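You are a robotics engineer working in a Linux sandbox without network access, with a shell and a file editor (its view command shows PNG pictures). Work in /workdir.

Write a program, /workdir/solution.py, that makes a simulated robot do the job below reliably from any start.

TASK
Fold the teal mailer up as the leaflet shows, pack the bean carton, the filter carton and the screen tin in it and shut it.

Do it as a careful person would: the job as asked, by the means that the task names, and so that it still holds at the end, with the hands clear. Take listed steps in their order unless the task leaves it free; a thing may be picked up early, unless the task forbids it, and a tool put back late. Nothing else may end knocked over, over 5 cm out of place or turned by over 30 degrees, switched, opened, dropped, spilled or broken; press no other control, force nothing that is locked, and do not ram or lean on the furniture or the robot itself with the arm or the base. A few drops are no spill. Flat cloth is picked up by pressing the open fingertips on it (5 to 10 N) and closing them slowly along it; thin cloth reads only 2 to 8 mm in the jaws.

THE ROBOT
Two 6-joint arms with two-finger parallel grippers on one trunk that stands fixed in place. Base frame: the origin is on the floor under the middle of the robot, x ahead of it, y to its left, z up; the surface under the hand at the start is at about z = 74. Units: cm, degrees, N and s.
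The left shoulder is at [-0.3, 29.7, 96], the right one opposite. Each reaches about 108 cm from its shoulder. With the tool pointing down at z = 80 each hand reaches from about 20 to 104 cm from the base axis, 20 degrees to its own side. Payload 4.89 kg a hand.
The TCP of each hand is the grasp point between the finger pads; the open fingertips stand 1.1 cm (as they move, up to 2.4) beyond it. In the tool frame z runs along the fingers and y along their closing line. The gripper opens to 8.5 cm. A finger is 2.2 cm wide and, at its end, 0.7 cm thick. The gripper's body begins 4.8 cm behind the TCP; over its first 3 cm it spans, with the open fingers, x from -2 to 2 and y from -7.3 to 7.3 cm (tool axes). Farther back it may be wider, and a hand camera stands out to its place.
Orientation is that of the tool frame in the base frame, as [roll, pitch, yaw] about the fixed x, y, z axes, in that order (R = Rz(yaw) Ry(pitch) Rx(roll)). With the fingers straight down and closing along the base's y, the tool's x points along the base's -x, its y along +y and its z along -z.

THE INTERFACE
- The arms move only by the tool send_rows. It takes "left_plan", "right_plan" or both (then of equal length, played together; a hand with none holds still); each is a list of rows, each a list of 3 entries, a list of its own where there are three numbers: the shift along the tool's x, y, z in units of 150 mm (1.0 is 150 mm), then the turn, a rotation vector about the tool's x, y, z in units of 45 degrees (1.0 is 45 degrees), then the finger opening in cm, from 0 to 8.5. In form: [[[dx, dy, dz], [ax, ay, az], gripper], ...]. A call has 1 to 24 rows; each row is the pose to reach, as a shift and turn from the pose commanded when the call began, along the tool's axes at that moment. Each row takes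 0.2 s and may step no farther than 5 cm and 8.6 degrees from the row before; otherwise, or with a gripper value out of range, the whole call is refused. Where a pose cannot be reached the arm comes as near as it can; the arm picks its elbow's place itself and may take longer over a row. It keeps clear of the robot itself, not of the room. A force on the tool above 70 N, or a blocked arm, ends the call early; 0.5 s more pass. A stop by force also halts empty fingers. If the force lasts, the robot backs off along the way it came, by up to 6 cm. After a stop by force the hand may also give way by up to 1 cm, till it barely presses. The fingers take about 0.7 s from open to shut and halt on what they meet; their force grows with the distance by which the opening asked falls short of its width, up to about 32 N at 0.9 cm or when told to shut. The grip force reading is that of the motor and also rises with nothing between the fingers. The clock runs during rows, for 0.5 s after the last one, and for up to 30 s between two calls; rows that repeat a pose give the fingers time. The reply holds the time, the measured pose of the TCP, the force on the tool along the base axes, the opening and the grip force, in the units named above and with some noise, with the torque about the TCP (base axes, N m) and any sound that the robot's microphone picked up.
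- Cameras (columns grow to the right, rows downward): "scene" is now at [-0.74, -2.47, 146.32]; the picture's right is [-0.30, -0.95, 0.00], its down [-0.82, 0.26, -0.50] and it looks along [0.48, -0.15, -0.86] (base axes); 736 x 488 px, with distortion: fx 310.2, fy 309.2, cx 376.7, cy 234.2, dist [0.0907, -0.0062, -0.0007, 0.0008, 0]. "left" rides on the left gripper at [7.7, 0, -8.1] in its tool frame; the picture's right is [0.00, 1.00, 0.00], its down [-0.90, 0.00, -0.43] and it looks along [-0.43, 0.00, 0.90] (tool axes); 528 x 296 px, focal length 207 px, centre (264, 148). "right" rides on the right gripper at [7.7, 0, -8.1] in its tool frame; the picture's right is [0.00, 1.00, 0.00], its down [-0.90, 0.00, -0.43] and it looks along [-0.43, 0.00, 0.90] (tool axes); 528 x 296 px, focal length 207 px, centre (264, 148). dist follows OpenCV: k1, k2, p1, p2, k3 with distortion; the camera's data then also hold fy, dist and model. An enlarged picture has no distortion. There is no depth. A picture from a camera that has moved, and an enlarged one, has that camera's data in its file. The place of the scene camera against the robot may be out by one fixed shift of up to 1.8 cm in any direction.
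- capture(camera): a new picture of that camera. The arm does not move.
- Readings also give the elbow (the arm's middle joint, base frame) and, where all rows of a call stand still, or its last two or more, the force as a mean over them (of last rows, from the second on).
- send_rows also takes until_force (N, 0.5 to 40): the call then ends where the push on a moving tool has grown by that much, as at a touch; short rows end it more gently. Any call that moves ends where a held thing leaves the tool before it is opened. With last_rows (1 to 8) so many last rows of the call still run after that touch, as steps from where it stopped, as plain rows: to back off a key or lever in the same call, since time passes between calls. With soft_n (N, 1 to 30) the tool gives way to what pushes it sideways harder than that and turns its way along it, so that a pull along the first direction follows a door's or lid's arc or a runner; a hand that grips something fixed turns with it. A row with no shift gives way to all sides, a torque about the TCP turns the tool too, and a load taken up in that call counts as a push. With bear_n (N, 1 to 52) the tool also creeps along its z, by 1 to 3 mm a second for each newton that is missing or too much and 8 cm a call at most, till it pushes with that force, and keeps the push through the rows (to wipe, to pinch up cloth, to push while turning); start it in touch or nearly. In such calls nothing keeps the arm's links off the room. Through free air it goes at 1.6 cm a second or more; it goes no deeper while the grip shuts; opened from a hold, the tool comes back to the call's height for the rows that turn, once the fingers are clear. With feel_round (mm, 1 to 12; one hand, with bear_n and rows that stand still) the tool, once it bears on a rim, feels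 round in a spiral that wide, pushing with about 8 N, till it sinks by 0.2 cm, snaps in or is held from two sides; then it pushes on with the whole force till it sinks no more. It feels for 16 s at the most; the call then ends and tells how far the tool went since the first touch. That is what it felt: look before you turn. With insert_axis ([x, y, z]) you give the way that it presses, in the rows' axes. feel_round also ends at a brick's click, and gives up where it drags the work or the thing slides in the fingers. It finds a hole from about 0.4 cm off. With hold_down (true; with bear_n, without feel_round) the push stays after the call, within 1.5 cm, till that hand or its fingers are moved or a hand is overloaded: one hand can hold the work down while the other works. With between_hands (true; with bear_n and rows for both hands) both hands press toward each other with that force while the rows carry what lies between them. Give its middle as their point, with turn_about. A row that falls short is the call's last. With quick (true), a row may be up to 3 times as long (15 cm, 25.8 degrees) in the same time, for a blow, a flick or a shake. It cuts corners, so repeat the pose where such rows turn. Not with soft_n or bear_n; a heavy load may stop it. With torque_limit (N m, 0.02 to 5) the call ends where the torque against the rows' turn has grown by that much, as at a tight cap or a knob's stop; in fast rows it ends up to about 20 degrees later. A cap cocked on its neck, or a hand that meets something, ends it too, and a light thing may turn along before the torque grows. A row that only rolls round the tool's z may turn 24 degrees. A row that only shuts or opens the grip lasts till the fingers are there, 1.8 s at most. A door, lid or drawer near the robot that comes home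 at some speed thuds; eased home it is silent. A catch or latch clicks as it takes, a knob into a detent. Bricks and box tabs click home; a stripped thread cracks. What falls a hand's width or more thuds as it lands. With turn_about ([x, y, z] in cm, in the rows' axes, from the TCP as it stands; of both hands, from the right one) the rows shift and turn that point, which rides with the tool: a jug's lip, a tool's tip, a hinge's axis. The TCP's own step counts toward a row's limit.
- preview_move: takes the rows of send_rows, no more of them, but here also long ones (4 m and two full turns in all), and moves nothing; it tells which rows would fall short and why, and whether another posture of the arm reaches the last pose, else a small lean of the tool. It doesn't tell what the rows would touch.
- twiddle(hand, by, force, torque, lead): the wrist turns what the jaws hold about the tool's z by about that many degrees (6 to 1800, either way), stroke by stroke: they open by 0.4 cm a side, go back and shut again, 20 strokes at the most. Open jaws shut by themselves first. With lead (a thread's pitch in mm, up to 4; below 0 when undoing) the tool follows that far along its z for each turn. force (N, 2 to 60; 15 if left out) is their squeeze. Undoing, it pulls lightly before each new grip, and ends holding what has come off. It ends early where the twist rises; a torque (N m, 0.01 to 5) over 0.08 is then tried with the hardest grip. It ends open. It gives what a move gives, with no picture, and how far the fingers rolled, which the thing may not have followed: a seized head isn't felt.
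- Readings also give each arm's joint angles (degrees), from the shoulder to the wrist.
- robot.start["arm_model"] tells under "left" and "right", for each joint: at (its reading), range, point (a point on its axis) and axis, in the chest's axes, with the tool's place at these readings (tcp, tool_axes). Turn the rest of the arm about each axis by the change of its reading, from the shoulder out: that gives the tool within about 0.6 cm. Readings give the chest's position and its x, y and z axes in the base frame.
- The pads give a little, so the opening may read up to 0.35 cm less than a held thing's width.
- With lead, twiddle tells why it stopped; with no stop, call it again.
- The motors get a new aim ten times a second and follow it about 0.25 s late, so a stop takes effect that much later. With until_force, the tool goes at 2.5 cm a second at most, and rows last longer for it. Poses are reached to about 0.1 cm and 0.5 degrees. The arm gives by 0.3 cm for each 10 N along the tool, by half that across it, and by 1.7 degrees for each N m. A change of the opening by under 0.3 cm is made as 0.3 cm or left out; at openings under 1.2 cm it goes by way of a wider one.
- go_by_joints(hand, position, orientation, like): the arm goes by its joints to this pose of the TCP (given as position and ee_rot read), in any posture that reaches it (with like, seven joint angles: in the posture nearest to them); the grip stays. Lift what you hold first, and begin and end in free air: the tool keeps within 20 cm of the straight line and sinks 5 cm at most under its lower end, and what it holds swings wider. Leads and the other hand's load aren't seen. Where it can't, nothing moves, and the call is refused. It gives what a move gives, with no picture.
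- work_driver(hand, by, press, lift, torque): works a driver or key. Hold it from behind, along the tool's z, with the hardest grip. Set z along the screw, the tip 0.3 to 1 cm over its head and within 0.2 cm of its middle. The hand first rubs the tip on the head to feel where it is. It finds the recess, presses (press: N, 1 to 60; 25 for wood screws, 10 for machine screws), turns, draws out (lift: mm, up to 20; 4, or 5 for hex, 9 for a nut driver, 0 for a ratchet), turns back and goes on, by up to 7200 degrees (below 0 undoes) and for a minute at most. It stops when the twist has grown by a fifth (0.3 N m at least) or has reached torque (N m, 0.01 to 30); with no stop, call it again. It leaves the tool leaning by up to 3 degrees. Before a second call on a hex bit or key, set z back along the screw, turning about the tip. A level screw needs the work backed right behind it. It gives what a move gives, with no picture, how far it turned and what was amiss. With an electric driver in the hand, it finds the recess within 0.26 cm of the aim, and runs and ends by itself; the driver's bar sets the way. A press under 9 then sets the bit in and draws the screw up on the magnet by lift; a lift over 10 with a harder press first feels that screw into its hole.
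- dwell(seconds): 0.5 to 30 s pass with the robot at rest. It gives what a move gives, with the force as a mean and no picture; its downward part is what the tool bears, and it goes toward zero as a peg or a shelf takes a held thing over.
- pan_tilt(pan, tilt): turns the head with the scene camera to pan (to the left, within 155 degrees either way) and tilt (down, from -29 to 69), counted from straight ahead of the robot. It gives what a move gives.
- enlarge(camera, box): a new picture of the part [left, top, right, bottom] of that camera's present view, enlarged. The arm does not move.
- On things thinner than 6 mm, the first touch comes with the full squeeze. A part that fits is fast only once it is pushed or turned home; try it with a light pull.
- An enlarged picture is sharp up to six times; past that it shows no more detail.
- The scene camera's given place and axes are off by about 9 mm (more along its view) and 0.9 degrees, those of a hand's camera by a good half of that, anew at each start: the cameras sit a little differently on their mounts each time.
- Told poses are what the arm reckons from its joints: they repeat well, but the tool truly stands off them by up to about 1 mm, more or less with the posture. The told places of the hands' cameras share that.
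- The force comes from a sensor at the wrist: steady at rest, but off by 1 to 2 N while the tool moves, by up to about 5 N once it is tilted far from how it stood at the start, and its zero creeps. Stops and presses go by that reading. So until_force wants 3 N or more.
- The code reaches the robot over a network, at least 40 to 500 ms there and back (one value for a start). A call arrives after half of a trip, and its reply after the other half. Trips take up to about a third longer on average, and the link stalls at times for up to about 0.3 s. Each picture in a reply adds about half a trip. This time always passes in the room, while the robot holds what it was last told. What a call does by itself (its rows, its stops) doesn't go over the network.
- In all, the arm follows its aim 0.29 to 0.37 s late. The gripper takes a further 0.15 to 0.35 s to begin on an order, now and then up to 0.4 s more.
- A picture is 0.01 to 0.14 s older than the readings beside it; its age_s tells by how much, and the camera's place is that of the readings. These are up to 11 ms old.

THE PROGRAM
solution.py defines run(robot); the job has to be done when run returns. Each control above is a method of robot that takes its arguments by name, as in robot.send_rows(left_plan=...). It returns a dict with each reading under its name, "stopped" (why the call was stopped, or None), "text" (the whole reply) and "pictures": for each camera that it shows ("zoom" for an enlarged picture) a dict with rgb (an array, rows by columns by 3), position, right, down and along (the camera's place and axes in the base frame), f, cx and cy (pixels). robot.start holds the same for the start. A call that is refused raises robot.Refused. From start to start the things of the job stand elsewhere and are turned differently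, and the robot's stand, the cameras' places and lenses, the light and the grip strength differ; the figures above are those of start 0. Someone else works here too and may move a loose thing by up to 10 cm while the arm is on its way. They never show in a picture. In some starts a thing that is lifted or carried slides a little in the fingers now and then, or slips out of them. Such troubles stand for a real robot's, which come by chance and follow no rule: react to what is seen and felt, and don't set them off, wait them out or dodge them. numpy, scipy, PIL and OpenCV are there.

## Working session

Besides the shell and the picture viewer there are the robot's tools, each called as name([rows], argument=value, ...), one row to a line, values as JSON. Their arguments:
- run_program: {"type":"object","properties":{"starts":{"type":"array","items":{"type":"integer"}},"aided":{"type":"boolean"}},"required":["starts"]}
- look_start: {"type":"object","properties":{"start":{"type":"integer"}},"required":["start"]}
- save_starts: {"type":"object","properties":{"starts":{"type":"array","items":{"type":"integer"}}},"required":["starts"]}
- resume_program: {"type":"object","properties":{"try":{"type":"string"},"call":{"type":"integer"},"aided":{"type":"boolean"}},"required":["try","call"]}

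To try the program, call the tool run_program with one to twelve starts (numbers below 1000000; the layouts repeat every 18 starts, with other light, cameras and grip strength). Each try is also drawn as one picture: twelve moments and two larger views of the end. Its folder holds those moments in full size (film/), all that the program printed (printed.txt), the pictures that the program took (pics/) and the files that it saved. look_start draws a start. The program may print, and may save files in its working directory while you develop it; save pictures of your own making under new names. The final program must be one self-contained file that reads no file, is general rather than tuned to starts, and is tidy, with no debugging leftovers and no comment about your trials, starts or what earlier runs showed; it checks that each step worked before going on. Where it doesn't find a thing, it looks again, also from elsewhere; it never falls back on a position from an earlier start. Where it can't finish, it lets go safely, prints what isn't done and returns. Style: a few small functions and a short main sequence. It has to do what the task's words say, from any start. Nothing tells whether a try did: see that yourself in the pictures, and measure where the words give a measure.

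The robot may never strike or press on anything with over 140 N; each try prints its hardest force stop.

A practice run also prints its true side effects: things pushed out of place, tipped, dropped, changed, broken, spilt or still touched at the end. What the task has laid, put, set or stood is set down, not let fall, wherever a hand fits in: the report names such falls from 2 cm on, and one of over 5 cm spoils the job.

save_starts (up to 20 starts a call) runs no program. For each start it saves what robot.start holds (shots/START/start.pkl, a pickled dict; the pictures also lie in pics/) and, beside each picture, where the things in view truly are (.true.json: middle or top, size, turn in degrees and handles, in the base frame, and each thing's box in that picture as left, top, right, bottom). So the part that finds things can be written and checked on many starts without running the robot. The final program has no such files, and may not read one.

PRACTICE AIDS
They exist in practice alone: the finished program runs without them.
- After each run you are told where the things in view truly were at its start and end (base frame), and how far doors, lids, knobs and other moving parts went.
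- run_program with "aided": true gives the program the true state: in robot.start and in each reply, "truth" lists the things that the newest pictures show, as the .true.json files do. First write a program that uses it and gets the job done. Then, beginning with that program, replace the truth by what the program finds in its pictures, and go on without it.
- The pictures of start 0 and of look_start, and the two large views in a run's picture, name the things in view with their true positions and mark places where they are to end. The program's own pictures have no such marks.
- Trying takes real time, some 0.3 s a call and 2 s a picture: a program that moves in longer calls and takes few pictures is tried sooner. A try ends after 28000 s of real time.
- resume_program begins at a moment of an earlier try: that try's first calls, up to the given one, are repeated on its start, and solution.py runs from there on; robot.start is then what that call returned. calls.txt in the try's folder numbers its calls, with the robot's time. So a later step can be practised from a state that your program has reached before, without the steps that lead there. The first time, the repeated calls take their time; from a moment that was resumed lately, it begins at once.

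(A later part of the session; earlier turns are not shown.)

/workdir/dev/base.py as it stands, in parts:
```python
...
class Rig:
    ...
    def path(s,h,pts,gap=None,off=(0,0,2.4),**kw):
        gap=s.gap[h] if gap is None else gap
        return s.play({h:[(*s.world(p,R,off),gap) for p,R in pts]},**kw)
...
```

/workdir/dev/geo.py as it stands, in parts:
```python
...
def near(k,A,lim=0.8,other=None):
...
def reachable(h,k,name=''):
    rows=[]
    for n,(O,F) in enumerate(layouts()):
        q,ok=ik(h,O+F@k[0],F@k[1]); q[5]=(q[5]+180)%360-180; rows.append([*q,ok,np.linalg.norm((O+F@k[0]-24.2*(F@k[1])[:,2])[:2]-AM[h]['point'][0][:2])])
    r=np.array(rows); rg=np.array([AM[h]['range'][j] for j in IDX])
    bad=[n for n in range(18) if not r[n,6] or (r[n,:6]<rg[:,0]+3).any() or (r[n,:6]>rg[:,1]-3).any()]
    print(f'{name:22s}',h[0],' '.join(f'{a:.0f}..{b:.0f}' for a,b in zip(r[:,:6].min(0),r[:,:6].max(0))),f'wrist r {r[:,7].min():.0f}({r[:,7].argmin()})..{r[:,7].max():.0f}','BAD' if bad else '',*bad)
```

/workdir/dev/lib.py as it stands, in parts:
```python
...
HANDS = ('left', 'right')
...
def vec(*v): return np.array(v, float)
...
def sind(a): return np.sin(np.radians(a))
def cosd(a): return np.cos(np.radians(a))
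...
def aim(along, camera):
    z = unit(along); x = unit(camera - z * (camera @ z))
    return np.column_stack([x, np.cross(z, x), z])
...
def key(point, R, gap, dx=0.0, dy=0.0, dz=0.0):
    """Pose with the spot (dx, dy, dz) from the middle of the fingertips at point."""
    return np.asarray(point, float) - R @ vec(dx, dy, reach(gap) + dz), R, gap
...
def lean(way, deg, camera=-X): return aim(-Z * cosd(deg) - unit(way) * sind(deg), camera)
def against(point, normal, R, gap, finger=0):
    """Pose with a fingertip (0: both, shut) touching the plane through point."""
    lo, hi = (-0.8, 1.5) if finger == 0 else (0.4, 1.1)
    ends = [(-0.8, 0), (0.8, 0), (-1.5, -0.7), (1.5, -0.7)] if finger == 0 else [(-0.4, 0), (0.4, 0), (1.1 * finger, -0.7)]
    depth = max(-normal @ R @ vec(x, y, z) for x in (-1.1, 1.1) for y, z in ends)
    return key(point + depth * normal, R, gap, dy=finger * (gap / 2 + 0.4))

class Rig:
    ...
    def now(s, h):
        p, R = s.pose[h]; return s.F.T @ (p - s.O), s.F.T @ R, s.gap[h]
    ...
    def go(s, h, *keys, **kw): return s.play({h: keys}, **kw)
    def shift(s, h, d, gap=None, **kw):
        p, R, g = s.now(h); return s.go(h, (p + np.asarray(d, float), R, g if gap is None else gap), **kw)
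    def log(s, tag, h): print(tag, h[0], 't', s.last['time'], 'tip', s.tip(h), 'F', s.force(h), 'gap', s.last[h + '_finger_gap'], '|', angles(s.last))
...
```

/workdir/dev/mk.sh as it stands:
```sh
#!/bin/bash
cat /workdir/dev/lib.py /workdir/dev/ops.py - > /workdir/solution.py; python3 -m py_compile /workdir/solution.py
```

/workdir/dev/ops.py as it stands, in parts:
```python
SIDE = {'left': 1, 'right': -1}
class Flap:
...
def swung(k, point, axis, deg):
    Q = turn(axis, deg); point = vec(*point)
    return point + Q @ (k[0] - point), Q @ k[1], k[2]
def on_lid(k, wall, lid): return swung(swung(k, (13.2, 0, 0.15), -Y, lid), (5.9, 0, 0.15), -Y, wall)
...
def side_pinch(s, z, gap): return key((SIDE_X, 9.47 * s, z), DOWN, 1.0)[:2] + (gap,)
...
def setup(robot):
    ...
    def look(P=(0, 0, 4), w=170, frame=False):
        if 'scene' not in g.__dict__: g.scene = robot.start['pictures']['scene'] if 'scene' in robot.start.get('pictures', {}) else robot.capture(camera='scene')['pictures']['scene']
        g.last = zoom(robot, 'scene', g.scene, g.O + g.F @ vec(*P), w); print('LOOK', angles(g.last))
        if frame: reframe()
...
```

```bash
cd /workdir; cat runs/028_start14/printed.txt | cut -c1-260
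```

```text
down r t 242.5 tip [-3.27 -9.45  4.48] F [-0.09  0.11  1.6 ] gap 0.96 | fw=88 lbe=76 lfe=85 llw=1 rbe=90 rfe=90 riw=101 row=90 rwt=80 @[45.1, 11.6, 74.1] -84.0 0
time: 242.5
left_position: [42.81, 21.33, 87.1]
left_ee_rot: [-179.8, 30.3, 97.2]
left_wrist_force: [0.8, 0.2, -0.9]
left_wrist_torque: [-0.1, 0.11, -0.06]
left_finger_gap: 0.0
left_gripper_force: 24.9
left_joint angles: [-8.1, -1.3, 0.0, 142.1, 140.0, 59.7, -91.1]
left_elbow: [5.1, 41.2, 138.51]
right_position: [42.83, 1.87, 80.9]
right_ee_rot: [-179.7, 0.0, -173.8]
right_wrist_force: [-0.1, 0.1, 1.6]
right_wrist_torque: [-0.03, -0.06, 0.01]
right_finger_gap: 0.96
right_gripper_force: 16.9
right_joint angles: [36.5, 26.8, 0.0, 110.5, 137.1, 90.2, 30.4]
right_elbow: [20.99, -30.02, 133.89]
right joints allow a turn about the tool's z of: [140.0, -200.0]
chest position: [-0.01, 0.0, 96.01]
chest axes: [[1.0, 0.0, 0.0], [0.0, 1.0, 0.0], [0.0, 0.0, 1.0]]
head pan, tilt: [-1.0, 53.5]
stopped in row 1 (right hand): the force on the tool changed by as much as was asked; the commanded pose now lies on the row's line, as far along as the tool got
press r t 243.5 tip [-3.28 -9.45  4.48] F [-1.29 -0.77  5.9 ] gap 0.96 | fw=88 lbe=76 lfe=85 llw=1 rbe=90 rfe=90 riw=101 row=90 rwt=80 @[45.1, 11.6, 74.1] -84.0 0
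[]
press r t 244.4 tip [-3.28 -9.43  4.48] F [-2.89 -1.71 12.3 ] gap 0.96 | fw=88 lbe=76 lfe=85 llw=1 rbe=90 rfe=90 riw=101 row=90 rwt=80 @[45.1, 11.6, 74.1] -84.0 0
[]
   TEXT 245.3 ['heard: click, click']
press r t 245.3 tip [-3.28 -9.42  4.47] F [-3.87 -2.41 17.8 ] gap 0.96 | fw=88 lbe=76 lfe=85 llw=1 rbe=90 rfe=90 riw=101 row=90 rwt=80 @[45.1, 11.6, 74.1] -84.0 0
['heard: click, click']
open r t 247.0 tip [-3.28 -9.42  4.47] F [ 0.1  -0.01  0.6 ] gap 2.48 | fw=88 lbe=76 lfe=85 llw=1 rbe=90 rfe=90 riw=100 row=90 rwt=80 @[45.1, 11.6, 74.1] -84.0 0
pinch r t 249.4 tip [-3.06 -9.42  3.53] F [-0.07  0.31  0.9 ] gap 0.96 | bw=90 fw=88 lbe=76 lfe=85 llw=1 rbe=90 rfe=90 riw=100 row=90 rwt=80 @[45.1, 11.6, 74.2] -84.0 0
under l t 254.7 tip [-3.13 25.06  2.37] F [ 0.73  0.23 -0.7 ] gap 0.0 | bw=90 fw=88 rbe=90 rfe=90 riw=100 row=90 rwt=80 @[45.1, 11.4, 75.6] -84.0 9
down l t 256.5 tip [-3.14 24.35  2.41] F [ 0.76  2.43 -0.9 ] gap 0.0 | bw=90 fw=88 liw=8 low=11 lwt=9 rbe=90 rfe=90 riw=100 row=90 rwt=80 @[45.1, 11.5, 74.2] -84.0 0
over l t 260.6 tip [-3.07  7.99  7.59] F [0.11 0.09 1.5 ] gap 5.84 | fw=88 lbe=90 lfe=90 liw=12 low=90 lwt=72 rbe=90 rfe=90 riw=100 row=90 rwt=80 @[45.0, 11.6, 74.2] -84.0 0
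LOOK fw=88 lbe=90 lfe=90 liw=12 llw=1 low=90 lwt=72 rfe=90 riw=100 row=90 rwt=80 @[45.0, 11.6, 74.2] -84.0 0
(65, 40) l t 262.0 tip [-3.06  8.02  6.49] F [ 0.59 -0.16  1.7 ] gap 5.84 | fw=88 lbe=90 lfe=90 liw=12 llw=1 low=90 lwt=87 rfe=90 riw=100 row=90 rwt=80 @[45.0, 11.6, 74.2] -84.0 0
(70, 50) l t 263.5 tip [-3.06  8.04  5.67] F [ 0.97 -0.3   2.1 ] gap 5.28 | bw=87 fw=88 lbe=89 lfe=89 liw=14 low=88 lwt=99 rfe=90 riw=100 row=90 rwt=80 @[45.0, 11.6, 74.2] -84.0 0
(75, 60) l t 265.2 tip [-3.11  8.2   4.85] F [-0.81 -1.02  2.7 ] gap 4.4 | bw=87 fw=88 lbe=89 lfe=89 liw=30 low=89 lwt=98 rfe=90 riw=100 row=90 rwt=80 @[45.0, 11.6, 74.2] -84.0 0
(80, 67) l t 266.7 tip [-3.08  8.44  4.15] F [ 0.05 -1.41  2.  ] gap 3.65 | bw=87 fw=88 lbe=89 lfe=89 liw=43 low=89 lwt=98 rfe=90 riw=100 row=90 rwt=80 @[45.0, 11.6, 74.2] -84.0 0
(85, 73) l t 268.3 tip [-3.1   8.71  3.6 ] F [-0.15 -2.4   0.2 ] gap 2.88 | bw=87 fw=88 lbe=89 lfe=90 liw=55 low=89 lwt=98 rfe=90 riw=100 row=90 rwt=80 @[45.0, 11.6, 74.2] -84.0 0
(88, 81) l t 269.9 tip [-3.09  9.01  3.3 ] F [-1.33 -4.08  2.2 ] gap 2.21 | bw=87 fw=88 lbe=90 lfe=90 liw=65 low=89 lwt=97 rfe=90 riw=100 row=90 rwt=80 @[45.0, 11.7, 74.2] -84.0 0
pinch l t 272.1 tip [-3.07  9.13  3.31] F [ -1.58 -10.29  13.7 ] gap 2.11 | bw=87 fw=88 lbe=90 lfe=90 liw=69 low=89 lwt=95 rfe=90 riw=100 row=90 rwt=80 @[45.0, 11.8, 74.2] -84.0 0
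up l t 273.4 tip [-3.08  9.31  3.38] F [ 0.76 -8.12  0.7 ] gap 1.92 | bw=87 fw=88 lbe=89 lfe=90 liw=80 low=89 lwt=86 rfe=90 riw=100 row=90 rwt=80 @[45.0, 11.8, 74.2] -84.0 0
up l t 274.4 tip [-3.1   9.53  3.78] F [-0.26  0.43 -1.8 ] gap 0.91 | bw=87 fw=88 lbe=90 lfe=90 liw=109 low=90 lwt=71 rfe=90 riw=100 row=90 rwt=80 @[45.1, 11.6, 74.3] -84.0 0
up l t 275.3 tip [-3.1   9.54  4.19] F [ 0.36  0.57 -4.3 ] gap 0.91 | bw=87 fw=88 lbe=90 lfe=90 liw=110 low=90 lwt=70 rfe=90 riw=100 row=90 rwt=80 @[45.1, 11.7, 74.5] -84.0 1
down l t 276.7 tip [-3.04  9.49  3.58] F [-0.07  0.31  0.1 ] gap 0.91 | bw=87 fw=88 lbe=90 lfe=90 liw=108 low=90 lwt=72 rfe=90 riw=100 row=90 rwt=80 @[45.1, 11.6, 74.2] -84.0 0
press l t 277.6 tip [-3.05  9.49  3.58] F [1.63 0.23 5.2 ] gap 0.91 | bw=87 fw=88 lbe=90 lfe=90 liw=108 low=90 lwt=72 rfe=90 riw=100 row=90 rwt=80 @[45.1, 11.6, 74.2] -84.0 0
[]
press l t 278.6 tip [-3.06  9.48  3.57] F [-2.97  1.42 14.6 ] gap 0.91 | bw=87 fw=88 lbe=90 lfe=90 liw=108 low=90 lwt=72 rfe=90 riw=100 row=90 rwt=80 @[45.1, 11.6, 74.2] -84.0 0
[]
press l t 279.5 tip [-3.05  9.48  3.56] F [-1.63  1.68 18.9 ] gap 0.91 | bw=87 fw=88 lbe=90 lfe=90 liw=107 low=90 lwt=73 rfe=90 riw=100 row=90 rwt=80 @[45.1, 11.6, 74.2] -84.0 0
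[]
open l t 282.4 tip [-3.18  9.5  15.55] F [ 0.22  0.18 -0.3 ] gap 2.53 | bw=87 fw=88 lfe=90 liw=102 llw=1 lwt=78 rfe=90 riw=100 row=90 rwt=80 @[45.1, 11.6, 74.2] -84.0 0
LOOK bw=87 fw=88 lfe=90 liw=102 llw=1 lwt=78 rfe=90 riw=100 row=90 rwt=80 @[45.1, 11.6, 74.2] -84.0 0
```

```bash
cd /workdir; cat >> dev/ops.py <<'EOF'
LID = -26
def wall_hold(s, gap=0.0): return key((-2.0, 9.47 * s, 4.6), lean(-X, 27), 1.0)[:2] + (gap,)
def hold_wall(g, h):
    k = wall_hold(SIDE[h], 3.0); g.go(h, (k[0] - 8 * k[1][:, 2], *k[1:]), k); g.go(h, wall_hold(SIDE[h])); g.shift(h, 0 * Z); g.log('held', h)
def let_go(g, h, gap=3.0, back=9):
    g.shift(h, 0 * Z, gap=gap); g.shift(h, -back * g.now(h)[1][:, 2])
def tuck_pinch(s, t, lid, gap, back=0.0, slant=45):
    R = aim(-X * cosd(slant) - s * Y * sind(slant), X)
    k = key((27.4, 4.3 * s, 0.15), R, 0, dz=back)[:2] + (gap,)
    return on_lid(swung(k, (24.67, 0, 0.15), -Y, t), 87, lid)
def wing_tool(s): return aim(-s * Y * cosd(25) - X * sind(25), X)
def wing_push(s, w, lid, gap, off=0.0, r=4.8):
    R = wing_tool(s); n = vec(0, s * sind(w), -cosd(w))
    return on_lid(against(vec(19.8, s * (8.7 + r * cosd(w)), 0.15 + r * sind(w)) + (0.15 + off) * n, n, R, gap, int(np.sign(R[2, 1]))), 87, lid)
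def wing_pinch(s, lid, gap, back=0.0): return on_lid(key((19.8, 4.8 * s, gap / 2), wing_tool(s), gap, dz=back), 87, lid)
def corner_grip(s, phi, t, lean_to=30, on_tuck=3.0, off=0.0, gap=None):
    """Fingertips on the lid's and the tuck's outer faces; phi: the lid's angle from upright."""
    z = -X * cosd(lean_to) + Z * sind(lean_to); across = X * sind(lean_to) + Z * cosd(lean_to)
    C = vec(24.67, 0, 0.15); front = C + on_tuck * vec(cosd(t), 0, sind(t)) + 0.15 * vec(sind(t), 0, -cosd(t))
    rear = vec(0, 0, 0) + X * (front @ z) / z[0]
    width = (front - rear) @ across
    k = key(rear + across * width / 2 - off * z, aim(z, s * Y), width)
    return on_lid(k, 90, phi)
EOF
cat > /tmp/t4.py <<'EOF'
import sys; sys.path.insert(0,'/workdir/dev')
from geo import *
exec(open('/workdir/dev/ops.py').read())
B=dict(fw=88,bw=87,lfe=90,rfe=90,lbe=90,rbe=90,low=90,row=90,lwt=80,rwt=80,liw=100,riw=100)
for h in HANDS:
    s=SIDE[h]; n=h[0]
    reachable(h,wall_hold(s),'hold')
    for t,l in ((0,-26),(40,-32),(80,-40),(120,-46)):
        k=tuck_pinch(s,t,l,0.3); reachable(h,k,f'tuck {t}')
        if s>0: print('     ',near(k,dict(B,l=l,tf=t),other=wall_hold(-s,1)),k[0],k[1][:,2])
    for w,l,gap in ((0,-26,2),(45,-16,4),(90,-26,7.5),(130,-28,5)):
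        k=wing_push(s,w,l,gap); reachable(h,k,f'wing {w}')
        if s>0: print('     ',near(k,dict(B,l=l,tf=70,llw=w),other=wall_hold(-s,1)))
    k=wing_pinch(s,-26,1.6); print('     ',near(k,dict(B,l=-26,tf=70,**{n+'lw':162}),other=wall_hold(-s,1)))
    for phi,t in ((-25,72),(0,100),(25,112),(55,112),(70,108)):
        k=corner_grip(s,phi,t); reachable(h,k,f'close {phi}')
        if s>0: A=dict(B,bw=90,l=phi,tf=t,llw=96,rlw=96); print('     ',round(k[2],1),near(k,A,other=wall_hold(-s,1)),'| holder',near(wall_hold(-s,1),A,lim=1.0))
EOF
python3 /tmp/t4.py
```

```text
hold                   l -43..44 -10..25 128..173 166..211 65..113 -66..58 wrist r 20(4)..48 BAD 2 4 7 13 16
tuck 0                 l -24..11 3..33 81..122 69..123 38..68 57..121 wrist r 44(2)..69 
      tf/pad-:-0.0 tf/pad+:0.0 tf/spr-:0.1 other/pad+:18.6 [14.    6.01 21.36] [-0.34 -0.71 -0.62]
tuck 40                l -29..10 -14..22 107..142 90..166 45..56 35..124 wrist r 33(2)..58 
      tf/pad-:-0.0 tf/pad+:0.0 tf/spr-:0.1 other/fol+:17.5 [12.47  6.01 21.26] [ 0.06 -0.71 -0.7 ]
tuck 80                l -36..16 -14..26 123..162 104..209 34..69 7..118 wrist r 24(2)..48 BAD 2
      tf/pad-:-0.0 tf/pad+:-0.0 tf/spr+:0.1 other/cam:15.4 [11.43  6.01 19.38] [ 0.43 -0.71 -0.56]
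tuck 120               l -43..22 8..83 124..168 96..302 14..83 -43..102 wrist r 18(2)..42 BAD 2 9
      tf/pad-:-0.0 tf/pad+:-0.0 tf/spr-:0.1 other/cam:10.3 [10.74  6.01 16.41] [ 0.67 -0.71 -0.23]
wing 0                 l -46..-4 15..40 88..132 64..141 23..64 43..105 wrist r 40(2)..65 
      llw/fol+:-0.0 llw/pad+:0.7 other/pad+:22.6
wing 45                l -49..-5 4..32 98..140 68..162 24..64 33..112 wrist r 34(2)..59 
      llw/fol+:0.0 llw/pad+:0.0 other/pad+:18.9
wing 90                l -41..-0 8..35 96..138 67..163 22..63 43..124 wrist r 36(2)..61 
      llw/pad+:-0.0 llw/fol+:0.6 other/pad+:16.1
wing 130               l -37..2 8..34 97..138 68..169 21..62 46..133 wrist r 36(2)..61 
      llw/pad+:0.0 other/pad+:14.3
      l/pad-:-0.0 l/spr-:0.1 l/heel-:0.6 llw/pad+:-0.1 llw/pad-:0.0 llw/spr-:0.1 other/fol+:14.7
close -25              l -3..30 26..68 16..91 31..64 62..99 -96..-68 wrist r 61(2)..85 
      3.4 l/pad+:-0.0 tf/pad-:-0.0 tf/pad+:0.3 other/pad-:12.5 | holder fw/spr+:0.4 fw/spr-:0.6 fw/heel+:1.0 rfe/pad-:0.3 rfe/pad+:0.4 rfe/spr-:0.5 row/pad-:0.0 row/spr-:0.2 row/pad+:0.7 rwt/pad-:0.0 rwt/pad+:0.0 rwt/spr-:0.2 riw/pad+:0.0 riw/spr+:0.2 riw/pad-:0.7
close 0                l -1..32 6..37 68..113 77..91 70..97 -102..-52 wrist r 50(2)..74 
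      3.6 l/pad+:-0.0 tf/pad-:-0.0 other/fol-:8.0 | holder fw/spr+:0.4 fw/spr-:0.6 fw/heel+:1.0 rfe/pad-:0.3 rfe/pad+:0.4 rfe/spr-:0.5 row/pad-:0.0 row/spr-:0.2 row/pad+:0.7 rwt/pad-:0.0 rwt/pad+:0.0 rwt/spr-:0.2 riw/pad+:0.0 riw/spr+:0.2 riw/pad-:0.7
close 25               l 2..35 -16..23 96..136 114..119 86..92 -110..-39 wrist r 35(4)..62 
      3.4 l/pad+:-0.0 tf/pad-:-0.0 other/fol-:4.7 | holder fw/spr+:0.4 fw/spr-:0.6 fw/heel+:1.0 tf/small:0.4 tf/palm:0.6 rfe/pad-:0.3 rfe/pad+:0.4 rfe/spr-:0.5 rlw/spr+:0.3 rlw/heel+:0.9 row/pad-:0.0 row/spr-:0.2 row/pad+:0.7 rwt/pad-:0.0 rwt/pad+:0.0 rwt/spr-:0.2 riw/pad+:0.0 riw/spr+:0.2 riw/pad-:0.7
close 55               l -19..49 -52..24 110..165 131..171 73..113 -131..-27 wrist r 18(4)..57 BAD 4
      3.4 l/pad+:-0.0 tf/pad-:-0.0 other/small:0.2 | holder fw/spr+:0.4 fw/spr-:0.6 fw/heel+:1.0 l/palm:0.6 l/spr+:0.8 l/small:0.9 tf/cpl+:-0.1 tf/spr+:-0.1 tf/heel+:-0.1 rfe/pad-:0.3 rfe/pad+:0.4 rfe/spr-:0.5 rlw/spr+:-0.1 rlw/pad+:-0.1 rlw/heel+:-0.1 row/pad-:0.0 row/spr-:0.2 row/pad+:0.7 rwt/pad-:0.0 rwt/pad+:0.0 rwt/spr-:0.2 riw/pad+:0.0 riw/spr+:0.2 riw/pad-:0.7
close 70               l -61..55 9..30 113..200 158..233 43..128 -171..-22 wrist r 11(4)..56 BAD 4 13 16
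      3.5 fw/pad-:0.5 fw/fol-:0.7 l/pad+:-0.0 tf/pad-:-0.0 other/small:0.2 | holder fw/spr+:0.4 fw/spr-:0.6 fw/heel+:1.0 l/cpl+:-0.1 l/spr+:-0.1 l/heel+:0.3 tf/spr+:-0.1 tf/cpl+:-0.1 tf/heel+:-0.1 rfe/pad-:0.3 rfe/pad+:0.4 rfe/spr-:0.5 rlw/pad+:-0.1 rlw/fol+:-0.1 rlw/spr+:-0.1 row/pad-:0.0 row/spr-:0.2 row/pad+:0.7 rwt/pad-:0.0 rwt/pad+:0.0 rwt/spr-:0.2 riw/pad+:0.0 riw/spr+:0.2 riw/pad-:0.7
hold                   r 20..69 20..43 92..142 130..191 90..117 1..94 wrist r 38(1)..68 
tuck 0                 r 3..31 8..89 -28..126 27..171 38..50 79..171 wrist r 46(0)..90 BAD 5
tuck 40                r 5..42 5..50 62..138 104..182 45..77 74..160 wrist r 38(0)..79 
tuck 80                r 3..53 18..49 80..145 157..218 38..105 72..144 wrist r 33(0)..71 
tuck 120               r 1..60 46..60 82..141 212..264 30..127 80..114 wrist r 31(0)..65 
wing 0                 r -16..25 15..72 27..150 46..234 22..42 -174..167 wrist r 33(0)..86 BAD 4
wing 45                r -13..33 13..57 53..158 63..234 24..53 -178..166 wrist r 29(0)..81 BAD 4
wing 90                r -6..33 23..62 45..151 57..230 22..49 -169..176 wrist r 34(0)..83 BAD 13
wing 130               r -2..35 27..62 45..147 57..227 21..50 -180..149 wrist r 35(0)..82 BAD 13
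      l/pad+:-0.0 l/spr+:0.1 l/heel+:0.6 rlw/pad-:-0.1 rlw/pad+:0.0 rlw/spr+:0.1 other/fol-:14.7
close -25              r 19..41 27..108 -67..106 -9..81 45..85 -87..-45 wrist r 69(0)..108 BAD 2 3 5 7 8 10 11 12 13 14 16
close 0                r 26..45 21..80 -13..95 37..96 62..87 -84..-24 wrist r 61(0)..97 BAD 3 5 11
close 25               r 29..55 14..56 38..107 90..119 85..89 -82..-10 wrist r 56(0)..85 
close 55               r 34..68 12..45 70..133 113..168 94..115 -80..4 wrist r 43(1)..77 
close 70               r 37..73 22..50 67..142 110..202 98..130 -81..11 wrist r 37(1)..79 
```

```bash
cd /workdir; python3 - <<'EOF'
s=open('dev/ops.py').read()
s=s[:s.index('def corner_grip')]
s=s.replace("def wing_tool(s): return aim(-s * Y * cosd(25) - X * sind(25), X)","def wing_tool(s): return aim(-s * Y * cosd(30) - X * sind(30), -X)")
s=s.replace("R = aim(-X * cosd(slant) - s * Y * sind(slant), X)","R = aim(-X * cosd(slant) - s * Y * sind(slant), -X)")
s+='''def rim_pin(s): return key((0, 9.95 * s, 7.6), lean(s * Y, 30, s * Y), 8.0, dx=-0.5)
def lid_escort(s, phi, gap, d=7.6, off=0.0):
    """Upright open fingers astride the lid's corner, the rear one on the lid's outer face."""
    along = vec(-sind(phi), 0, cosd(phi)); out = vec(cosd(phi), 0, sind(phi))
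    point = vec(5.9, 2.0 * s, 7.45) + d * along + 0.15 * out
    if phi < 0: point = vec(5.9 + 0.15 - 11.47 * sind(phi), 2.0 * s, point[2] + 1.5 * min(1, -phi / 15))
    return key(point + (off - gap / 2) * X, aim(-Z, s * Y), gap)
def tuck_gap(phi, t, d=7.6):
    """The opening at which the front finger holds the tuck at t degrees."""
    drop = (11.47 - d) * cosd(phi)
    return (11.47 - d) * sind(phi) + drop * np.tan(np.radians(180 - phi - t)) + 0.4
'''
open('dev/ops.py','w').write(s)
EOF
cat > /tmp/t4.py <<'EOF'
import sys; sys.path.insert(0,'/workdir/dev')
from geo import *
exec(open('/workdir/dev/ops.py').read())
B=dict(fw=88,bw=87,lfe=90,rfe=90,lbe=90,rbe=90,low=90,row=90,lwt=80,rwt=80,liw=100,riw=100)
for h in HANDS:
    s=SIDE[h]; n=h[0]
    reachable(h,rim_pin(s),'pin')
    for t,l in ((0,-26),(40,-32),(80,-40),(120,-46)):
        k=tuck_pinch(s,t,l,0.3); reachable(h,k,f'tuck {t}')
        if s>0: print('     ',near(k,dict(B,l=l,tf=t),other=wall_hold(-s,1)))
    for w,l,gap in ((0,-26,2),(45,-16,4),(90,-26,7.5),(130,-28,5)):
        k=wing_push(s,w,l,gap); reachable(h,k,f'wing {w}')
        if s>0: print('     ',near(k,dict(B,l=l,tf=70,llw=w),other=wall_hold(-s,1)))
    k=wing_pinch(s,-26,1.6); print('     ',near(k,dict(B,l=-26,tf=70,**{n+'lw':162}),other=wall_hold(-s,1)))
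    for phi,t in ((-28,72),(-15,72),(0,72),(25,72),(42,72),(48,90),(50,112),(56,112),(68,108)):
        gap=8.5 if t<80 else tuck_gap(phi,t)
        k=lid_escort(s,phi,gap)
        if phi in (-28,68): reachable(h,k,f'close {phi}')
        if s>0: A=dict(B,bw=90,l=phi,tf=t,llw=96,rlw=96); print('     ',phi,round(k[2],1),near(k,A,other=rim_pin(-s)),'| holder',near(rim_pin(-s),A,lim=0.6))
EOF
python3 /tmp/t4.py
```

```text
pin                    l -37..17 -24..20 128..163 116..174 60..73 -148..-52 wrist r 23(2)..47 BAD 2
tuck 0                 l -24..11 3..33 81..122 69..123 38..68 -123..-59 wrist r 44(2)..69 
      tf/pad+:-0.0 tf/pad-:0.0 tf/spr+:0.1 other/pad-:18.6
tuck 40                l -29..10 -14..22 107..142 90..166 45..56 -145..-56 wrist r 33(2)..58 
      tf/pad+:-0.0 tf/pad-:0.0 tf/spr+:0.1 other/fol-:17.5
tuck 80                l -36..16 -14..26 123..162 104..209 34..69 -173..-62 wrist r 24(2)..48 BAD 2 4
      tf/pad+:-0.0 tf/pad-:-0.0 tf/spr-:0.1 other/fol-:16.6
tuck 120               l -43..22 8..83 124..168 96..302 14..83 -154..171 wrist r 18(2)..42 BAD 2 9
      tf/pad+:-0.0 tf/pad-:-0.0 tf/spr+:0.1 other/small:13.1
wing 0                 l -44..-2 13..39 87..131 67..136 27..66 -135..-75 wrist r 40(2)..66 
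      llw/fol-:-0.0 llw/pad-:0.7 other/pad-:22.5
wing 45                l -47..-4 1..30 99..140 71..155 28..66 -144..-69 wrist r 35(2)..60 
      llw/fol-:0.0 llw/pad-:0.1 other/pad-:18.9
wing 90                l -39..1 7..34 95..137 70..153 26..65 -134..-60 wrist r 37(2)..62 
      llw/pad-:-0.0 llw/fol-:0.6 other/pad-:16.2
wing 130               l -35..4 6..33 96..137 70..157 25..64 -132..-52 wrist r 37(2)..61 
      llw/pad-:0.0 other/pad-:14.4
      l/pad+:-0.0 l/spr+:0.1 l/heel+:0.6 tf/spr+:0.6 llw/pad-:-0.1 llw/pad+:0.0 llw/spr+:0.1 other/pad-:14.8
close -28              l -2..32 -7..26 94..133 120..127 90..90 -111..-43 wrist r 39(4)..64 
      -28 8.5 l/pad+:0.0 tf/pad+:0.0 tf/palm:0.7 other/small:9.4 | holder rfe/pad+:0.5 rbe/pad-:0.5 row/pad+:0.0 row/pad-:0.0 rwt/pad+:0.0 rwt/pad-:0.0 riw/pad+:0.3 riw/pad-:0.3
      -15 8.5 l/pad+:0.0 tf/pad+:0.0 other/small:9.2 | holder rfe/pad+:0.5 rbe/pad-:0.5 row/pad+:0.0 row/pad-:0.0 rwt/pad+:0.0 rwt/pad-:0.0 riw/pad+:0.3 riw/pad-:0.3
      0 8.5 l/pad+:-0.0 l/spr+:0.3 l/fol+:0.8 tf/pad+:0.0 tf/spr+:0.3 tf/spr-:0.7 other/small:8.5 | holder rfe/pad+:0.5 rbe/pad-:0.5 row/pad+:0.0 row/pad-:0.0 rwt/pad+:0.0 rwt/pad-:0.0 riw/pad+:0.3 riw/pad-:0.3
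      25 8.5 l/pad+:-0.0 tf/pad-:0.2 other/small:8.2 | holder rfe/pad+:0.5 rbe/pad-:0.5 row/pad+:0.0 row/pad-:0.0 rwt/pad+:0.0 rwt/pad-:0.0 riw/pad+:0.3 riw/pad-:0.3
      42 8.5 l/pad+:-0.0 tf/pad-:-0.1 tf/fol-:0.8 other/small:7.6 | holder rfe/pad+:0.5 rbe/pad-:0.5 row/pad+:0.0 row/pad-:0.0 rwt/pad+:0.0 rwt/pad-:0.0 riw/pad+:0.3 riw/pad-:0.3
      48 5.6 l/pad+:-0.0 tf/pad-:0.1 other/small:7.7 | holder rfe/pad+:0.5 rbe/pad-:0.5 row/pad+:0.0 row/pad-:0.0 rwt/pad+:0.0 rwt/pad-:0.0 riw/pad+:0.3 riw/pad-:0.3
      50 4.2 l/pad+:0.0 tf/pad-:0.2 other/small:7.7 | holder rfe/pad+:0.5 rbe/pad-:0.5 row/pad+:0.0 row/pad-:0.0 rwt/pad+:0.0 rwt/pad-:0.0 riw/pad+:0.3 riw/pad-:0.3
      56 4.1 l/pad+:0.0 l/pad-:0.6 tf/pad-:0.2 other/small:7.4 | holder rfe/pad+:0.5 rbe/pad-:0.5 row/pad+:0.0 row/pad-:0.0 rwt/pad+:0.0 rwt/pad-:0.0 riw/pad+:0.3 riw/pad-:0.3
close 68               l -4..38 -20..22 107..150 129..135 90..90 -119..-35 wrist r 29(4)..58 
      68 4.1 l/pad+:0.0 l/pad-:0.3 tf/pad-:0.2 other/small:6.8 | holder l/pad-:0.6 rfe/pad+:0.5 rbe/pad-:0.5 rlw/pad-:0.6 row/pad+:0.0 row/pad-:0.0 rwt/pad+:0.0 rwt/pad-:0.0 riw/pad+:0.3 riw/pad-:0.3
pin                    r 3..54 13..43 88..151 123..186 60..85 -106..-10 wrist r 33(0)..70 
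tuck 0                 r 3..31 8..70 15..126 55..171 38..50 -101..-9 wrist r 46(0)..90 BAD 5
tuck 40                r 5..42 5..50 62..138 104..182 45..77 -106..-20 wrist r 38(0)..79 
tuck 80                r 3..53 18..49 80..145 157..218 38..105 -108..-36 wrist r 33(0)..71 
tuck 120               r 1..60 46..60 82..141 212..264 30..127 -100..-66 wrist r 31(0)..65 
wing 0                 r -15..25 12..72 24..147 48..222 26..44 -117..-0 wrist r 35(0)..87 
wing 45                r -11..33 8..56 52..155 67..223 28..53 -123..-2 wrist r 30(0)..81 
wing 90                r -5..33 17..62 43..148 59..220 26..48 -114..7 wrist r 35(0)..83 
wing 130               r -1..34 21..62 43..145 59..217 25..48 -111..10 wrist r 37(0)..83 
      l/pad-:-0.0 l/spr-:0.1 l/heel-:0.6 tf/spr-:0.6 rlw/pad+:-0.1 rlw/pad-:0.0 rlw/spr-:0.1 other/pad+:14.8
close -28              r 26..52 15..61 31..109 92..124 90..90 -84..-13 wrist r 55(0)..87 
close 68               r 28..60 14..48 62..118 110..132 90..90 -83..-5 wrist r 51(1)..80 
```

```bash
cd /workdir; cat >> dev/ops.py <<'EOF'
def press_home(g, h):
    s = SIDE[h]
    g.go(h, side_pinch(s, 3.3, 2.2), side_pinch(s, 3.3, 0)); g.shift(h, 0 * Z)
    for _ in range(5):
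        g.shift(h, -0.22 * Z); g.log('press', h)
        if 'click' in g.last['text']: break
    g.go(h, side_pinch(s, 3.3, 0))
def fold_tuck(g, h):
    s = SIDE[h]; k = tuck_pinch(s, 0, LID, 5, -7)
    g.go(h, (k[0] + vec(-3, 3 * s, 5), *k[1:]), k, tuck_pinch(s, 0, LID, 5)); g.go(h, tuck_pinch(s, 0, LID, 0)); g.shift(h, 0 * Z); g.log('tuck held', h)
    for tt in ((15, 30, 45, 60), (75, 90), (105, 120)):
        g.go(h, *[tuck_pinch(s, t, LID - t / 7, 0) for t in tt]); g.log(f'tuck {tt[-1]}', h)
    g.last = g.r.dwell(seconds=5)
    g.go(h, *[tuck_pinch(s, t, LID - (t - 65) / 4, 0) for t in (105, 90, 70)]); g.log('tuck back', h); let_go(g, h, 3.0, 7); g.log('tuck free', h)
def fold_wing(g, h):
    s = SIDE[h]; k = wing_push(s, 0, LID, 2, off=2.0)
    g.go(h, (k[0] + vec(-4, 8 * s, 5), *k[1:]), (k[0] + vec(0, 5 * s, 0.5), *k[1:]), k); g.log('wing behind', h)
    for part in (((0, 4, 2), (15, 10, 2), (30, 12, 3)), ((45, 10, 4), (60, 7, 5.5)), ((75, 3, 7), (90, 0, 7.5)), ((110, 0, 6.5), (130, 0, 4.6))):
        g.go(h, *[wing_push(s, w, LID + l, gap) for w, l, gap in part]); g.log(f'wing {part[-1][0]}', h)
    g.go(h, wing_pinch(s, LID, 3.0), wing_pinch(s, LID, 1.6)); g.last = g.r.dwell(seconds=7); g.log('wing pinched', h)
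    g.go(h, wing_push(s, 130, LID, 4.6), wing_push(s, 110, LID, 6.5), wing_push(s, 90, LID, 7.5), wing_push(s, 90, LID, 7.5, off=6)); g.log('wing free', h)
def shut_lid(g, h):
    s = SIDE[h]; k = lid_escort(s, -28, 8.5, off=1.5)
    g.go(h, (k[0] + 11 * Z, *k[1:]), k); g.log('astride', h)
    for pp in ((-24, -15, -5, 5), (15, 25, 35, 42)):
        g.go(h, *[lid_escort(s, p, 8.5) for p in pp]); g.log(f'lid {pp[-1]}', h)
    g.go(h, *[lid_escort(s, p, tuck_gap(p, t)) for p, t in ((45, 80), (48, 92), (49, 102), (50, 113))]); g.shift(h, 0 * Z); g.log('vee', h)
    for p, t in ((56, 113), (62, 113), (68, 110)):
        g.go(h, lid_escort(s, p, tuck_gap(p, t))); g.log(f'lid {p}', h)
    g.go(h, lid_escort(s, 70, 5.5), lid_escort(s, 73, 8.5)); g.log('opened', h)
    for p in (80, 86, 90):
        g.go(h, lid_escort(s, p, 8.5)); g.log(f'lid {p}', h)
EOF
dev/mk.sh <<'EOF'
def run(robot):
    g = setup(robot); g.gap['right'] = 0.0
    press_home(g, 'left'); let_go(g, 'left', 3, 3); hold_wall(g, 'left'); let_go(g, 'right', 3, 12)
    fold_tuck(g, 'right'); fold_wing(g, 'right'); g.look((3, 0, 10), 170)
    g.shift('right', (-6, -2, 8)); hold_wall(g, 'right'); let_go(g, 'left', 3, 9); g.shift('left', (4, 8, 6))
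    fold_wing(g, 'left'); g.look((3, 0, 10), 170)
EOF
```

```text
(no output)
```

resume_program(try="028_start14", call=158, aided=true)

```text
start 14: the program ran to its end; ended at 378 s after 50 calls; force stops 0; side effects: gift box left dust is still touched; gift box right side is still touched; gift box right inner is still touched; picture: runs/029_start14/film.png
truly, at the start (base frame, cm): teal mailer middle [45.3, 11.8, 74.1], turned -85.0 degrees; bean carton middle [70.0, -27.3, 74.9], turned 141.0 degrees; teal mailer inside top [45.7, 11.9, 74.3], turned -85.0 degrees; filter carton middle [58.4, -16.4, 74.8], turned 18.0 degrees; screen tin middle [48.2, -20.7, 74.8], turned 115.0 degrees; brew glass middle [65.1, -38.5, 79.0], turned -90.0 degrees; teal mailer left lid wing middle [63.1, 24.9, 74.1], turned to 0.0 degrees (shut 90.0, open 0.0); coffee flask middle [55.1, -38.6, 77.9], turned -90.0 degrees; water tank middle [65.1, -47.7, 79.6], turned -90.0 degrees; teal mailer left back ear middle [53.5, 24.8, 74.1], turned to 0.0 degrees (shut 90.0, open 0.0); teal mailer lid middle [64.1, 13.6, 74.1], turned to -0.0 degrees (shut 90.0, open 0.0); glass rack middle [65.1, -43.1, 75.7], turned -90.0 degrees; teal mailer tuck flap middle [73.1, 14.4, 74.1], turned to -0.0 degrees (shut 90.0, open 0.0); teal mailer back wall middle [54.8, 12.7, 74.1], turned to -0.0 degrees (shut 90.0, open 0.0); drip sieve middle [55.1, -48.1, 74.7], turned -90.0 degrees; flask funnel middle [45.1, -38.6, 74.8], turned -90.0 degrees
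truly, at the end (base frame, cm): teal mailer middle [45.0, 11.6, 74.2], turned -84.0 degrees; bean carton middle [70.0, -27.3, 74.9], turned 141.0 degrees; teal mailer inside top [45.4, 11.6, 74.3], turned -84.0 degrees; filter carton middle [58.4, -16.4, 74.8], turned 18.0 degrees; screen tin middle [50.6, -12.3, 74.8], turned 115.0 degrees; teal mailer right front ear middle [42.8, 1.8, 77.7], turned to 89.6 degrees (shut 90.0, open 0.0); teal mailer right wall top middle [46.1, 2.2, 81.5], turned to 81.3 degrees (shut 90.0, open 0.0); teal mailer right inner wall middle [46.1, 2.5, 78.0], turned to 99.1 degrees (shut 90.0, open 0.0); teal mailer right outer wall middle [46.1, 1.8, 77.8], turned to 90.0 degrees (shut 90.0, open 0.0); teal mailer left lid wing middle [49.5, 23.6, 87.2], turned to 1.6 degrees (shut 90.0, open 0.0); teal mailer right back ear middle [49.3, 2.5, 77.6], turned to 89.6 degrees (shut 90.0, open 0.0); teal mailer front wall middle [39.1, 10.9, 77.8], turned to 89.5 degrees (shut 90.0, open 0.0); teal mailer right lid wing middle [52.1, 0.9, 87.2], turned to 1.0 degrees (shut 90.0, open 0.0); teal mailer back wall middle [50.8, 12.2, 77.8], turned to 91.0 degrees (shut 90.0, open 0.0); teal mailer left wall top middle [44.0, 21.0, 81.5], turned to 80.4 degrees (shut 90.0, open 0.0); teal mailer left back ear middle [47.1, 21.4, 77.6], turned to 89.5 degrees (shut 90.0, open 0.0)
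truly, parts that move: teal mailer left lid wing turns from 90 (shut) to 0 (open) degrees: 0 at the start, 0 to 5.8 on the way, 1.6 at the end; teal mailer left back ear turns from 90 (shut) to 0 (open) degrees: 0 at the start, 0 to 89.9 on the way, 89.5 at the end; teal mailer lid turns from 90 (shut) to 0 (open) degrees: -0 at the start, -42.1 to 6.7 on the way, -1.3 at the end; teal mailer tuck flap turns from 90 (shut) to 0 (open) degrees: -0 at the start, -2 to -0 on the way, -0.9 at the end; teal mailer back wall turns from 90 (shut) to 0 (open) degrees: -0 at the start, -0 to 91.1 on the way, 91 at the end; teal mailer right front ear turns from 90 (shut) to 0 (open) degrees: 89.5 at the start, 89.5 to 90 on the way, 89.6 at the end; teal mailer right wall top turns from 90 (shut) to 0 (open) degrees: 78.7 at the start, 78.7 to 81.3 on the way, 81.3 at the end; teal mailer right inner wall turns from 90 (shut) to 0 (open) degrees: 101.6 at the start, 98.4 to 101.6 on the way, 99.1 at the end
 330.4 tip [  8.26 -11.77  13.83] F [ 3.08 -1.33 -3.8 ] gap 5.44 | bw=91 fw=89 lbe=90 lfe=90 liw=100 llw=1 low=90 lwt=80 rbe=90 rlw=10 rwt=81 @[45.0, 11.3, 74.4] -85.0 1
wing 90 r t 331.6 tip [ 8.93 -9.37 13.6 ] F [ 2.27 -1.34 -2.9 ] gap 7.55 | fw=89 lbe=90 lfe=90 liw=100 llw=1 low=90 lwt=80 l=7 rbe=90 rlw=3 rwt=81 @[45.0, 11.4, 74.2] -85.0 0
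wing 130 r t 333.3 tip [ 8.16 -6.27 14.02] F [ 1.56 -3.38 -0.8 ] gap 4.67 | fw=89 lbe=90 lfe=90 liw=100 llw=1 low=90 lwt=80 l=6 rlw=2 rwt=81 tf=-1 @[45.1, 11.6, 74.2] -84.0 0
wing pinched r t 342.7 tip [ 8.95 -4.77 13.49] F [ 1.56 -0.47 -3.1 ] gap 1.6 | fw=89 lbe=90 lfe=90 liw=100 llw=1 low=90 lwt=80 l=-1 rlw=2 rwt=81 tf=-1 @[45.1, 11.5, 74.2] -84.0 0
wing free r t 344.4 tip [  8.92 -15.39  13.56] F [ 1.37 -0.35 -3.3 ] gap 7.52 | bw=91 fw=89 lbe=90 lfe=90 liw=100 llw=1 low=90 lwt=80 rbe=90 rlw=3 rwt=81 @[45.1, 11.5, 74.2] -84.0 0
LOOK bw=91 fw=89 lbe=90 lfe=90 liw=100 llw=1 low=90 lwt=80 rbe=90 rlw=3 rwt=81 @[45.1, 11.5, 74.2] -84.0 0
held r t 352.5 tip [-2.   -9.54  4.64] F [-1.11 -0.99  1.3 ] gap 0.96 | fw=89 lbe=90 lfe=90 liw=100 low=90 lwt=80 rbe=90 rfe=90 riw=99 row=90 rwt=81 @[45.1, 11.5, 74.2] -84.0 0
wing behind l t 360.7 tip [13.56 13.42 10.99] F [ 1.79 -0.19 -1.8 ] gap 2.03 | bw=91 fw=90 lbe=90 llw=1 l=-4 rbe=90 rfe=90 riw=99 rlw=1 row=90 rwt=81 @[45.1, 11.5, 74.2] -84.0 0
wing 30 l t 362.6 tip [ 8.69 13.31 13.62] F [ 1.7  -0.08 -1.8 ] gap 3.04 | bw=91 fw=90 lbe=90 llw=2 lwt=80 rbe=90 rfe=90 riw=99 rlw=1 row=90 rwt=81 @[45.1, 11.6, 74.2] -84.0 0
wing 60 l t 363.8 tip [ 8.24 11.76 13.81] F [ 2.   0.9 -2.2] gap 5.52 | bw=91 fw=90 lbe=90 llw=6 lwt=80 rbe=90 rfe=90 riw=99 rlw=1 row=90 rwt=81 @[45.0, 11.6, 74.2] -83.0 0
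wing 90 l t 365.0 tip [ 8.91  9.35 13.59] F [ 2.08  0.69 -1.7 ] gap 7.52 | fw=90 lbe=90 llw=2 lwt=80 l=7 rbe=90 rfe=90 riw=99 rlw=1 row=90 rwt=81 @[45.0, 11.6, 74.2] -83.0 0
wing 130 l t 366.7 tip [ 8.15  6.24 14.04] F [1.6  1.84 0.9 ] gap 4.64 | fw=90 llw=2 lwt=80 l=6 rbe=90 rfe=90 riw=99 rlw=1 row=90 rwt=81 tf=-1 @[45.1, 11.5, 74.1] -84.0 0
wing pinched l t 376.1 tip [ 8.96  4.72 13.55] F [ 1.07 -0.31 -1.5 ] gap 1.57 | fw=90 llw=2 lwt=80 l=-1 rbe=90 rfe=90 riw=99 rlw=1 row=90 rwt=81 tf=-1 @[45.1, 11.5, 74.2] -84.0 0
wing free l t 377.8 tip [ 8.93 15.37 13.56] F [ 1.48 -0.26 -0.8 ] gap 7.52 | bw=91 fw=90 lbe=90 llw=2 lwt=80 rbe=90 rfe=90 riw=99 rlw=1 row=90 rwt=81 @[45.0, 11.6, 74.2] -84.0 0
LOOK bw=91 fw=90 lbe=90 llw=2 lwt=80 rbe=90 rfe=90 riw=99 rlw=1 row=90 rwt=81 @[45.0, 11.6, 74.2] -84.0 0
```

```bash
cd /workdir; head -22 runs/029_start14/printed.txt | cut -c1-230; sed -n '158,185p' runs/029_start14/calls.txt
```

```text
press l t 287.2 tip [-3.07  9.45  3.39] F [-0.02  0.81  3.8 ] gap 0.96 | fw=88 lbe=90 lfe=90 liw=101 low=90 lwt=79 rbe=90 rfe=90 riw=100 row=90 rwt=80 @[45.1, 11.5, 74.2] -84.0 0
press l t 288.2 tip [-3.07  9.45  3.39] F [-4.2   2.15 16.6 ] gap 0.96 | fw=88 lbe=90 lfe=90 liw=101 low=90 lwt=79 rbe=90 rfe=90 riw=100 row=90 rwt=80 @[45.1, 11.5, 74.2] -84.0 0
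press l t 289.1 tip [-3.07  9.45  3.37] F [-3.42  1.87 18.4 ] gap 0.96 | fw=88 lbe=90 lfe=90 liw=101 low=90 lwt=80 rbe=90 rfe=90 riw=100 row=90 rwt=80 @[45.1, 11.5, 74.2] -84.0 0
   TEXT 290.0 ['heard: click, click']
press l t 290.0 tip [-3.07  9.44  3.36] F [-5.78  2.42 27.3 ] gap 0.96 | fw=88 lbe=90 lfe=90 liw=100 low=90 lwt=80 rbe=90 rfe=90 riw=100 row=90 rwt=80 @[45.1, 11.5, 74.2] -84.0 0
held l t 297.9 tip [-1.99  9.43  4.67] F [-0.63  1.67  0.3 ] gap 0.96 | fw=89 lbe=90 lfe=90 liw=100 low=90 lwt=80 rbe=90 rfe=90 riw=100 row=90 rwt=80 @[45.1, 11.5, 74.2] -84.0 0
tuck held r t 307.4 tip [13.19 -4.28 19.82] F [ 1.61 -0.97 -2.6 ] gap 0.0 | bw=89 fw=89 lbe=90 lfe=90 liw=100 llw=1 low=90 lwt=80 l=-37 tf=-2 @[45.2, 11.5, 74.2] -84.0 0
tuck 60 r t 309.7 tip [12.2  -4.21 19.08] F [-0.19  0.12 -1.1 ] gap 0.0 | bw=89 fw=89 lbe=90 lfe=90 liw=100 llw=1 low=90 lwt=80 l=-33 tf=-2 @[45.2, 11.5, 74.2] -84.0 0
tuck 90 r t 311.2 tip [11.86 -4.28 17.84] F [-0.83 -0.21  0.  ] gap 0.0 | bw=89 fw=89 lbe=90 lfe=90 liw=100 llw=1 low=90 lwt=80 l=-33 tf=-2 @[45.2, 11.5, 74.2] -84.0 0
tuck 120 r t 312.8 tip [11.93 -4.25 16.12] F [-1.66 -0.53 -0.2 ] gap 0.0 | bw=89 fw=89 lbe=90 lfe=90 liw=100 llw=1 low=90 lwt=80 l=-39 tf=-2 @[45.2, 11.5, 74.2] -84.0 0
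tuck back r t 320.5 tip [10.29 -4.25 19.41] F [-0.25 -0.48 -0.5 ] gap 0.0 | bw=89 fw=89 lbe=90 lfe=90 liw=100 llw=1 low=90 lwt=80 l=-32 tf=-2 @[45.2, 11.5, 74.2] -84.0 0
tuck free r t 323.1 tip [ 7.11 -9.2  23.26] F [-0.85  0.49 -0.9 ] gap 3.01 | bw=89 fw=89 lbe=90 lfe=90 liw=100 llw=1 low=90 lwt=80 l=-32 tf=-2 @[45.2, 11.5, 74.2] -84.0 0
wing behind r t 326.7 tip [ 13.53 -13.46  10.94] F [ 1.63 -0.77 -3.3 ] gap 2.0 | bw=89 fw=89 lbe=90 lfe=90 liw=100 llw=1 low=90 lwt=80 rbe=90 rwt=81 @[45.2, 11.5, 74.2] -84.0 0
wing 30 r t 328.7 tip [  8.64 -13.39  13.64] F [ 2.74 -0.69 -3.6 ] gap 2.96 | bw=91 fw=89 lbe=90 lfe=90 liw=100 llw=1 low=90 lwt=80 rbe=90 rlw=10 rwt=81 @[45.0, 11.4, 74.3] -85.0 1
wing 60 r t 330.4 tip [  8.26 -11.77  13.83] F [ 3.08 -1.33 -3.8 ] gap 5.44 | bw=91 fw=89 lbe=90 lfe=90 liw=100 llw=1 low=90 lwt=80 rbe=90 rlw=10 rwt=81 @[45.0, 11.3, 74.4] -85.0 1
wing 90 r t 331.6 tip [ 8.93 -9.37 13.6 ] F [ 2.27 -1.34 -2.9 ] gap 7.55 | fw=89 lbe=90 lfe=90 liw=100 llw=1 low=90 lwt=80 l=7 rbe=90 rlw=3 rwt=81 @[45.0, 11.4, 74.2] -85.0 0
wing 130 r t 333.3 tip [ 8.16 -6.27 14.02] F [ 1.56 -3.38 -0.8 ] gap 4.67 | fw=89 lbe=90 lfe=90 liw=100 llw=1 low=90 lwt=80 l=6 rlw=2 rwt=81 tf=-1 @[45.1, 11.6, 74.2] -84.0 0
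wing pinched r t 342.7 tip [ 8.95 -4.77 13.49] F [ 1.56 -0.47 -3.1 ] gap 1.6 | fw=89 lbe=90 lfe=90 liw=100 llw=1 low=90 lwt=80 l=-1 rlw=2 rwt=81 tf=-1 @[45.1, 11.5, 74.2] -84.0 0
wing free r t 344.4 tip [  8.92 -15.39  13.56] F [ 1.37 -0.35 -3.3 ] gap 7.52 | bw=91 fw=89 lbe=90 lfe=90 liw=100 llw=1 low=90 lwt=80 rbe=90 rlw=3 rwt=81 @[45.1, 11.5, 74.2] -84.0 0
LOOK bw=91 fw=89 lbe=90 lfe=90 liw=100 llw=1 low=90 lwt=80 rbe=90 rlw=3 rwt=81 @[45.1, 11.5, 74.2] -84.0 0
held r t 352.5 tip [-2.   -9.54  4.64] F [-1.11 -0.99  1.3 ] gap 0.96 | fw=89 lbe=90 lfe=90 liw=100 low=90 lwt=80 rbe=90 rfe=90 riw=99 row=90 rwt=81 @[45.1, 11.5, 74.2] -84.0 0
wing behind l t 360.7 tip [13.56 13.42 10.99] F [ 1.79 -0.19 -1.8 ] gap 2.03 | bw=91 fw=90 lbe=90 llw=1 l=-4 rbe=90 rfe=90 riw=99 rlw=1 row=90 rwt=81 @[45.1, 11.5, 74.2] -84.0 0
158 282.5 s enlarge
159 285.4 s send_rows
160 286.3 s send_rows
161 287.2 s send_rows
162 288.2 s send_rows
163 289.1 s send_rows
164 290.0 s send_rows
165 291.0 s send_rows
166 292.3 s send_rows
167 293.2 s send_rows
168 295.4 s send_rows
169 296.9 s send_rows
170 297.9 s send_rows
171 299.2 s send_rows
172 300.5 s send_rows
173 304.7 s send_rows
174 306.4 s send_rows
175 307.4 s send_rows
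176 309.7 s send_rows
177 311.2 s send_rows
178 312.8 s send_rows
179 318.4 s dwell
180 320.5 s send_rows
181 322.0 s send_rows
182 323.1 s send_rows
183 326.7 s send_rows
184 328.7 s send_rows
185 330.4 s send_rows
```

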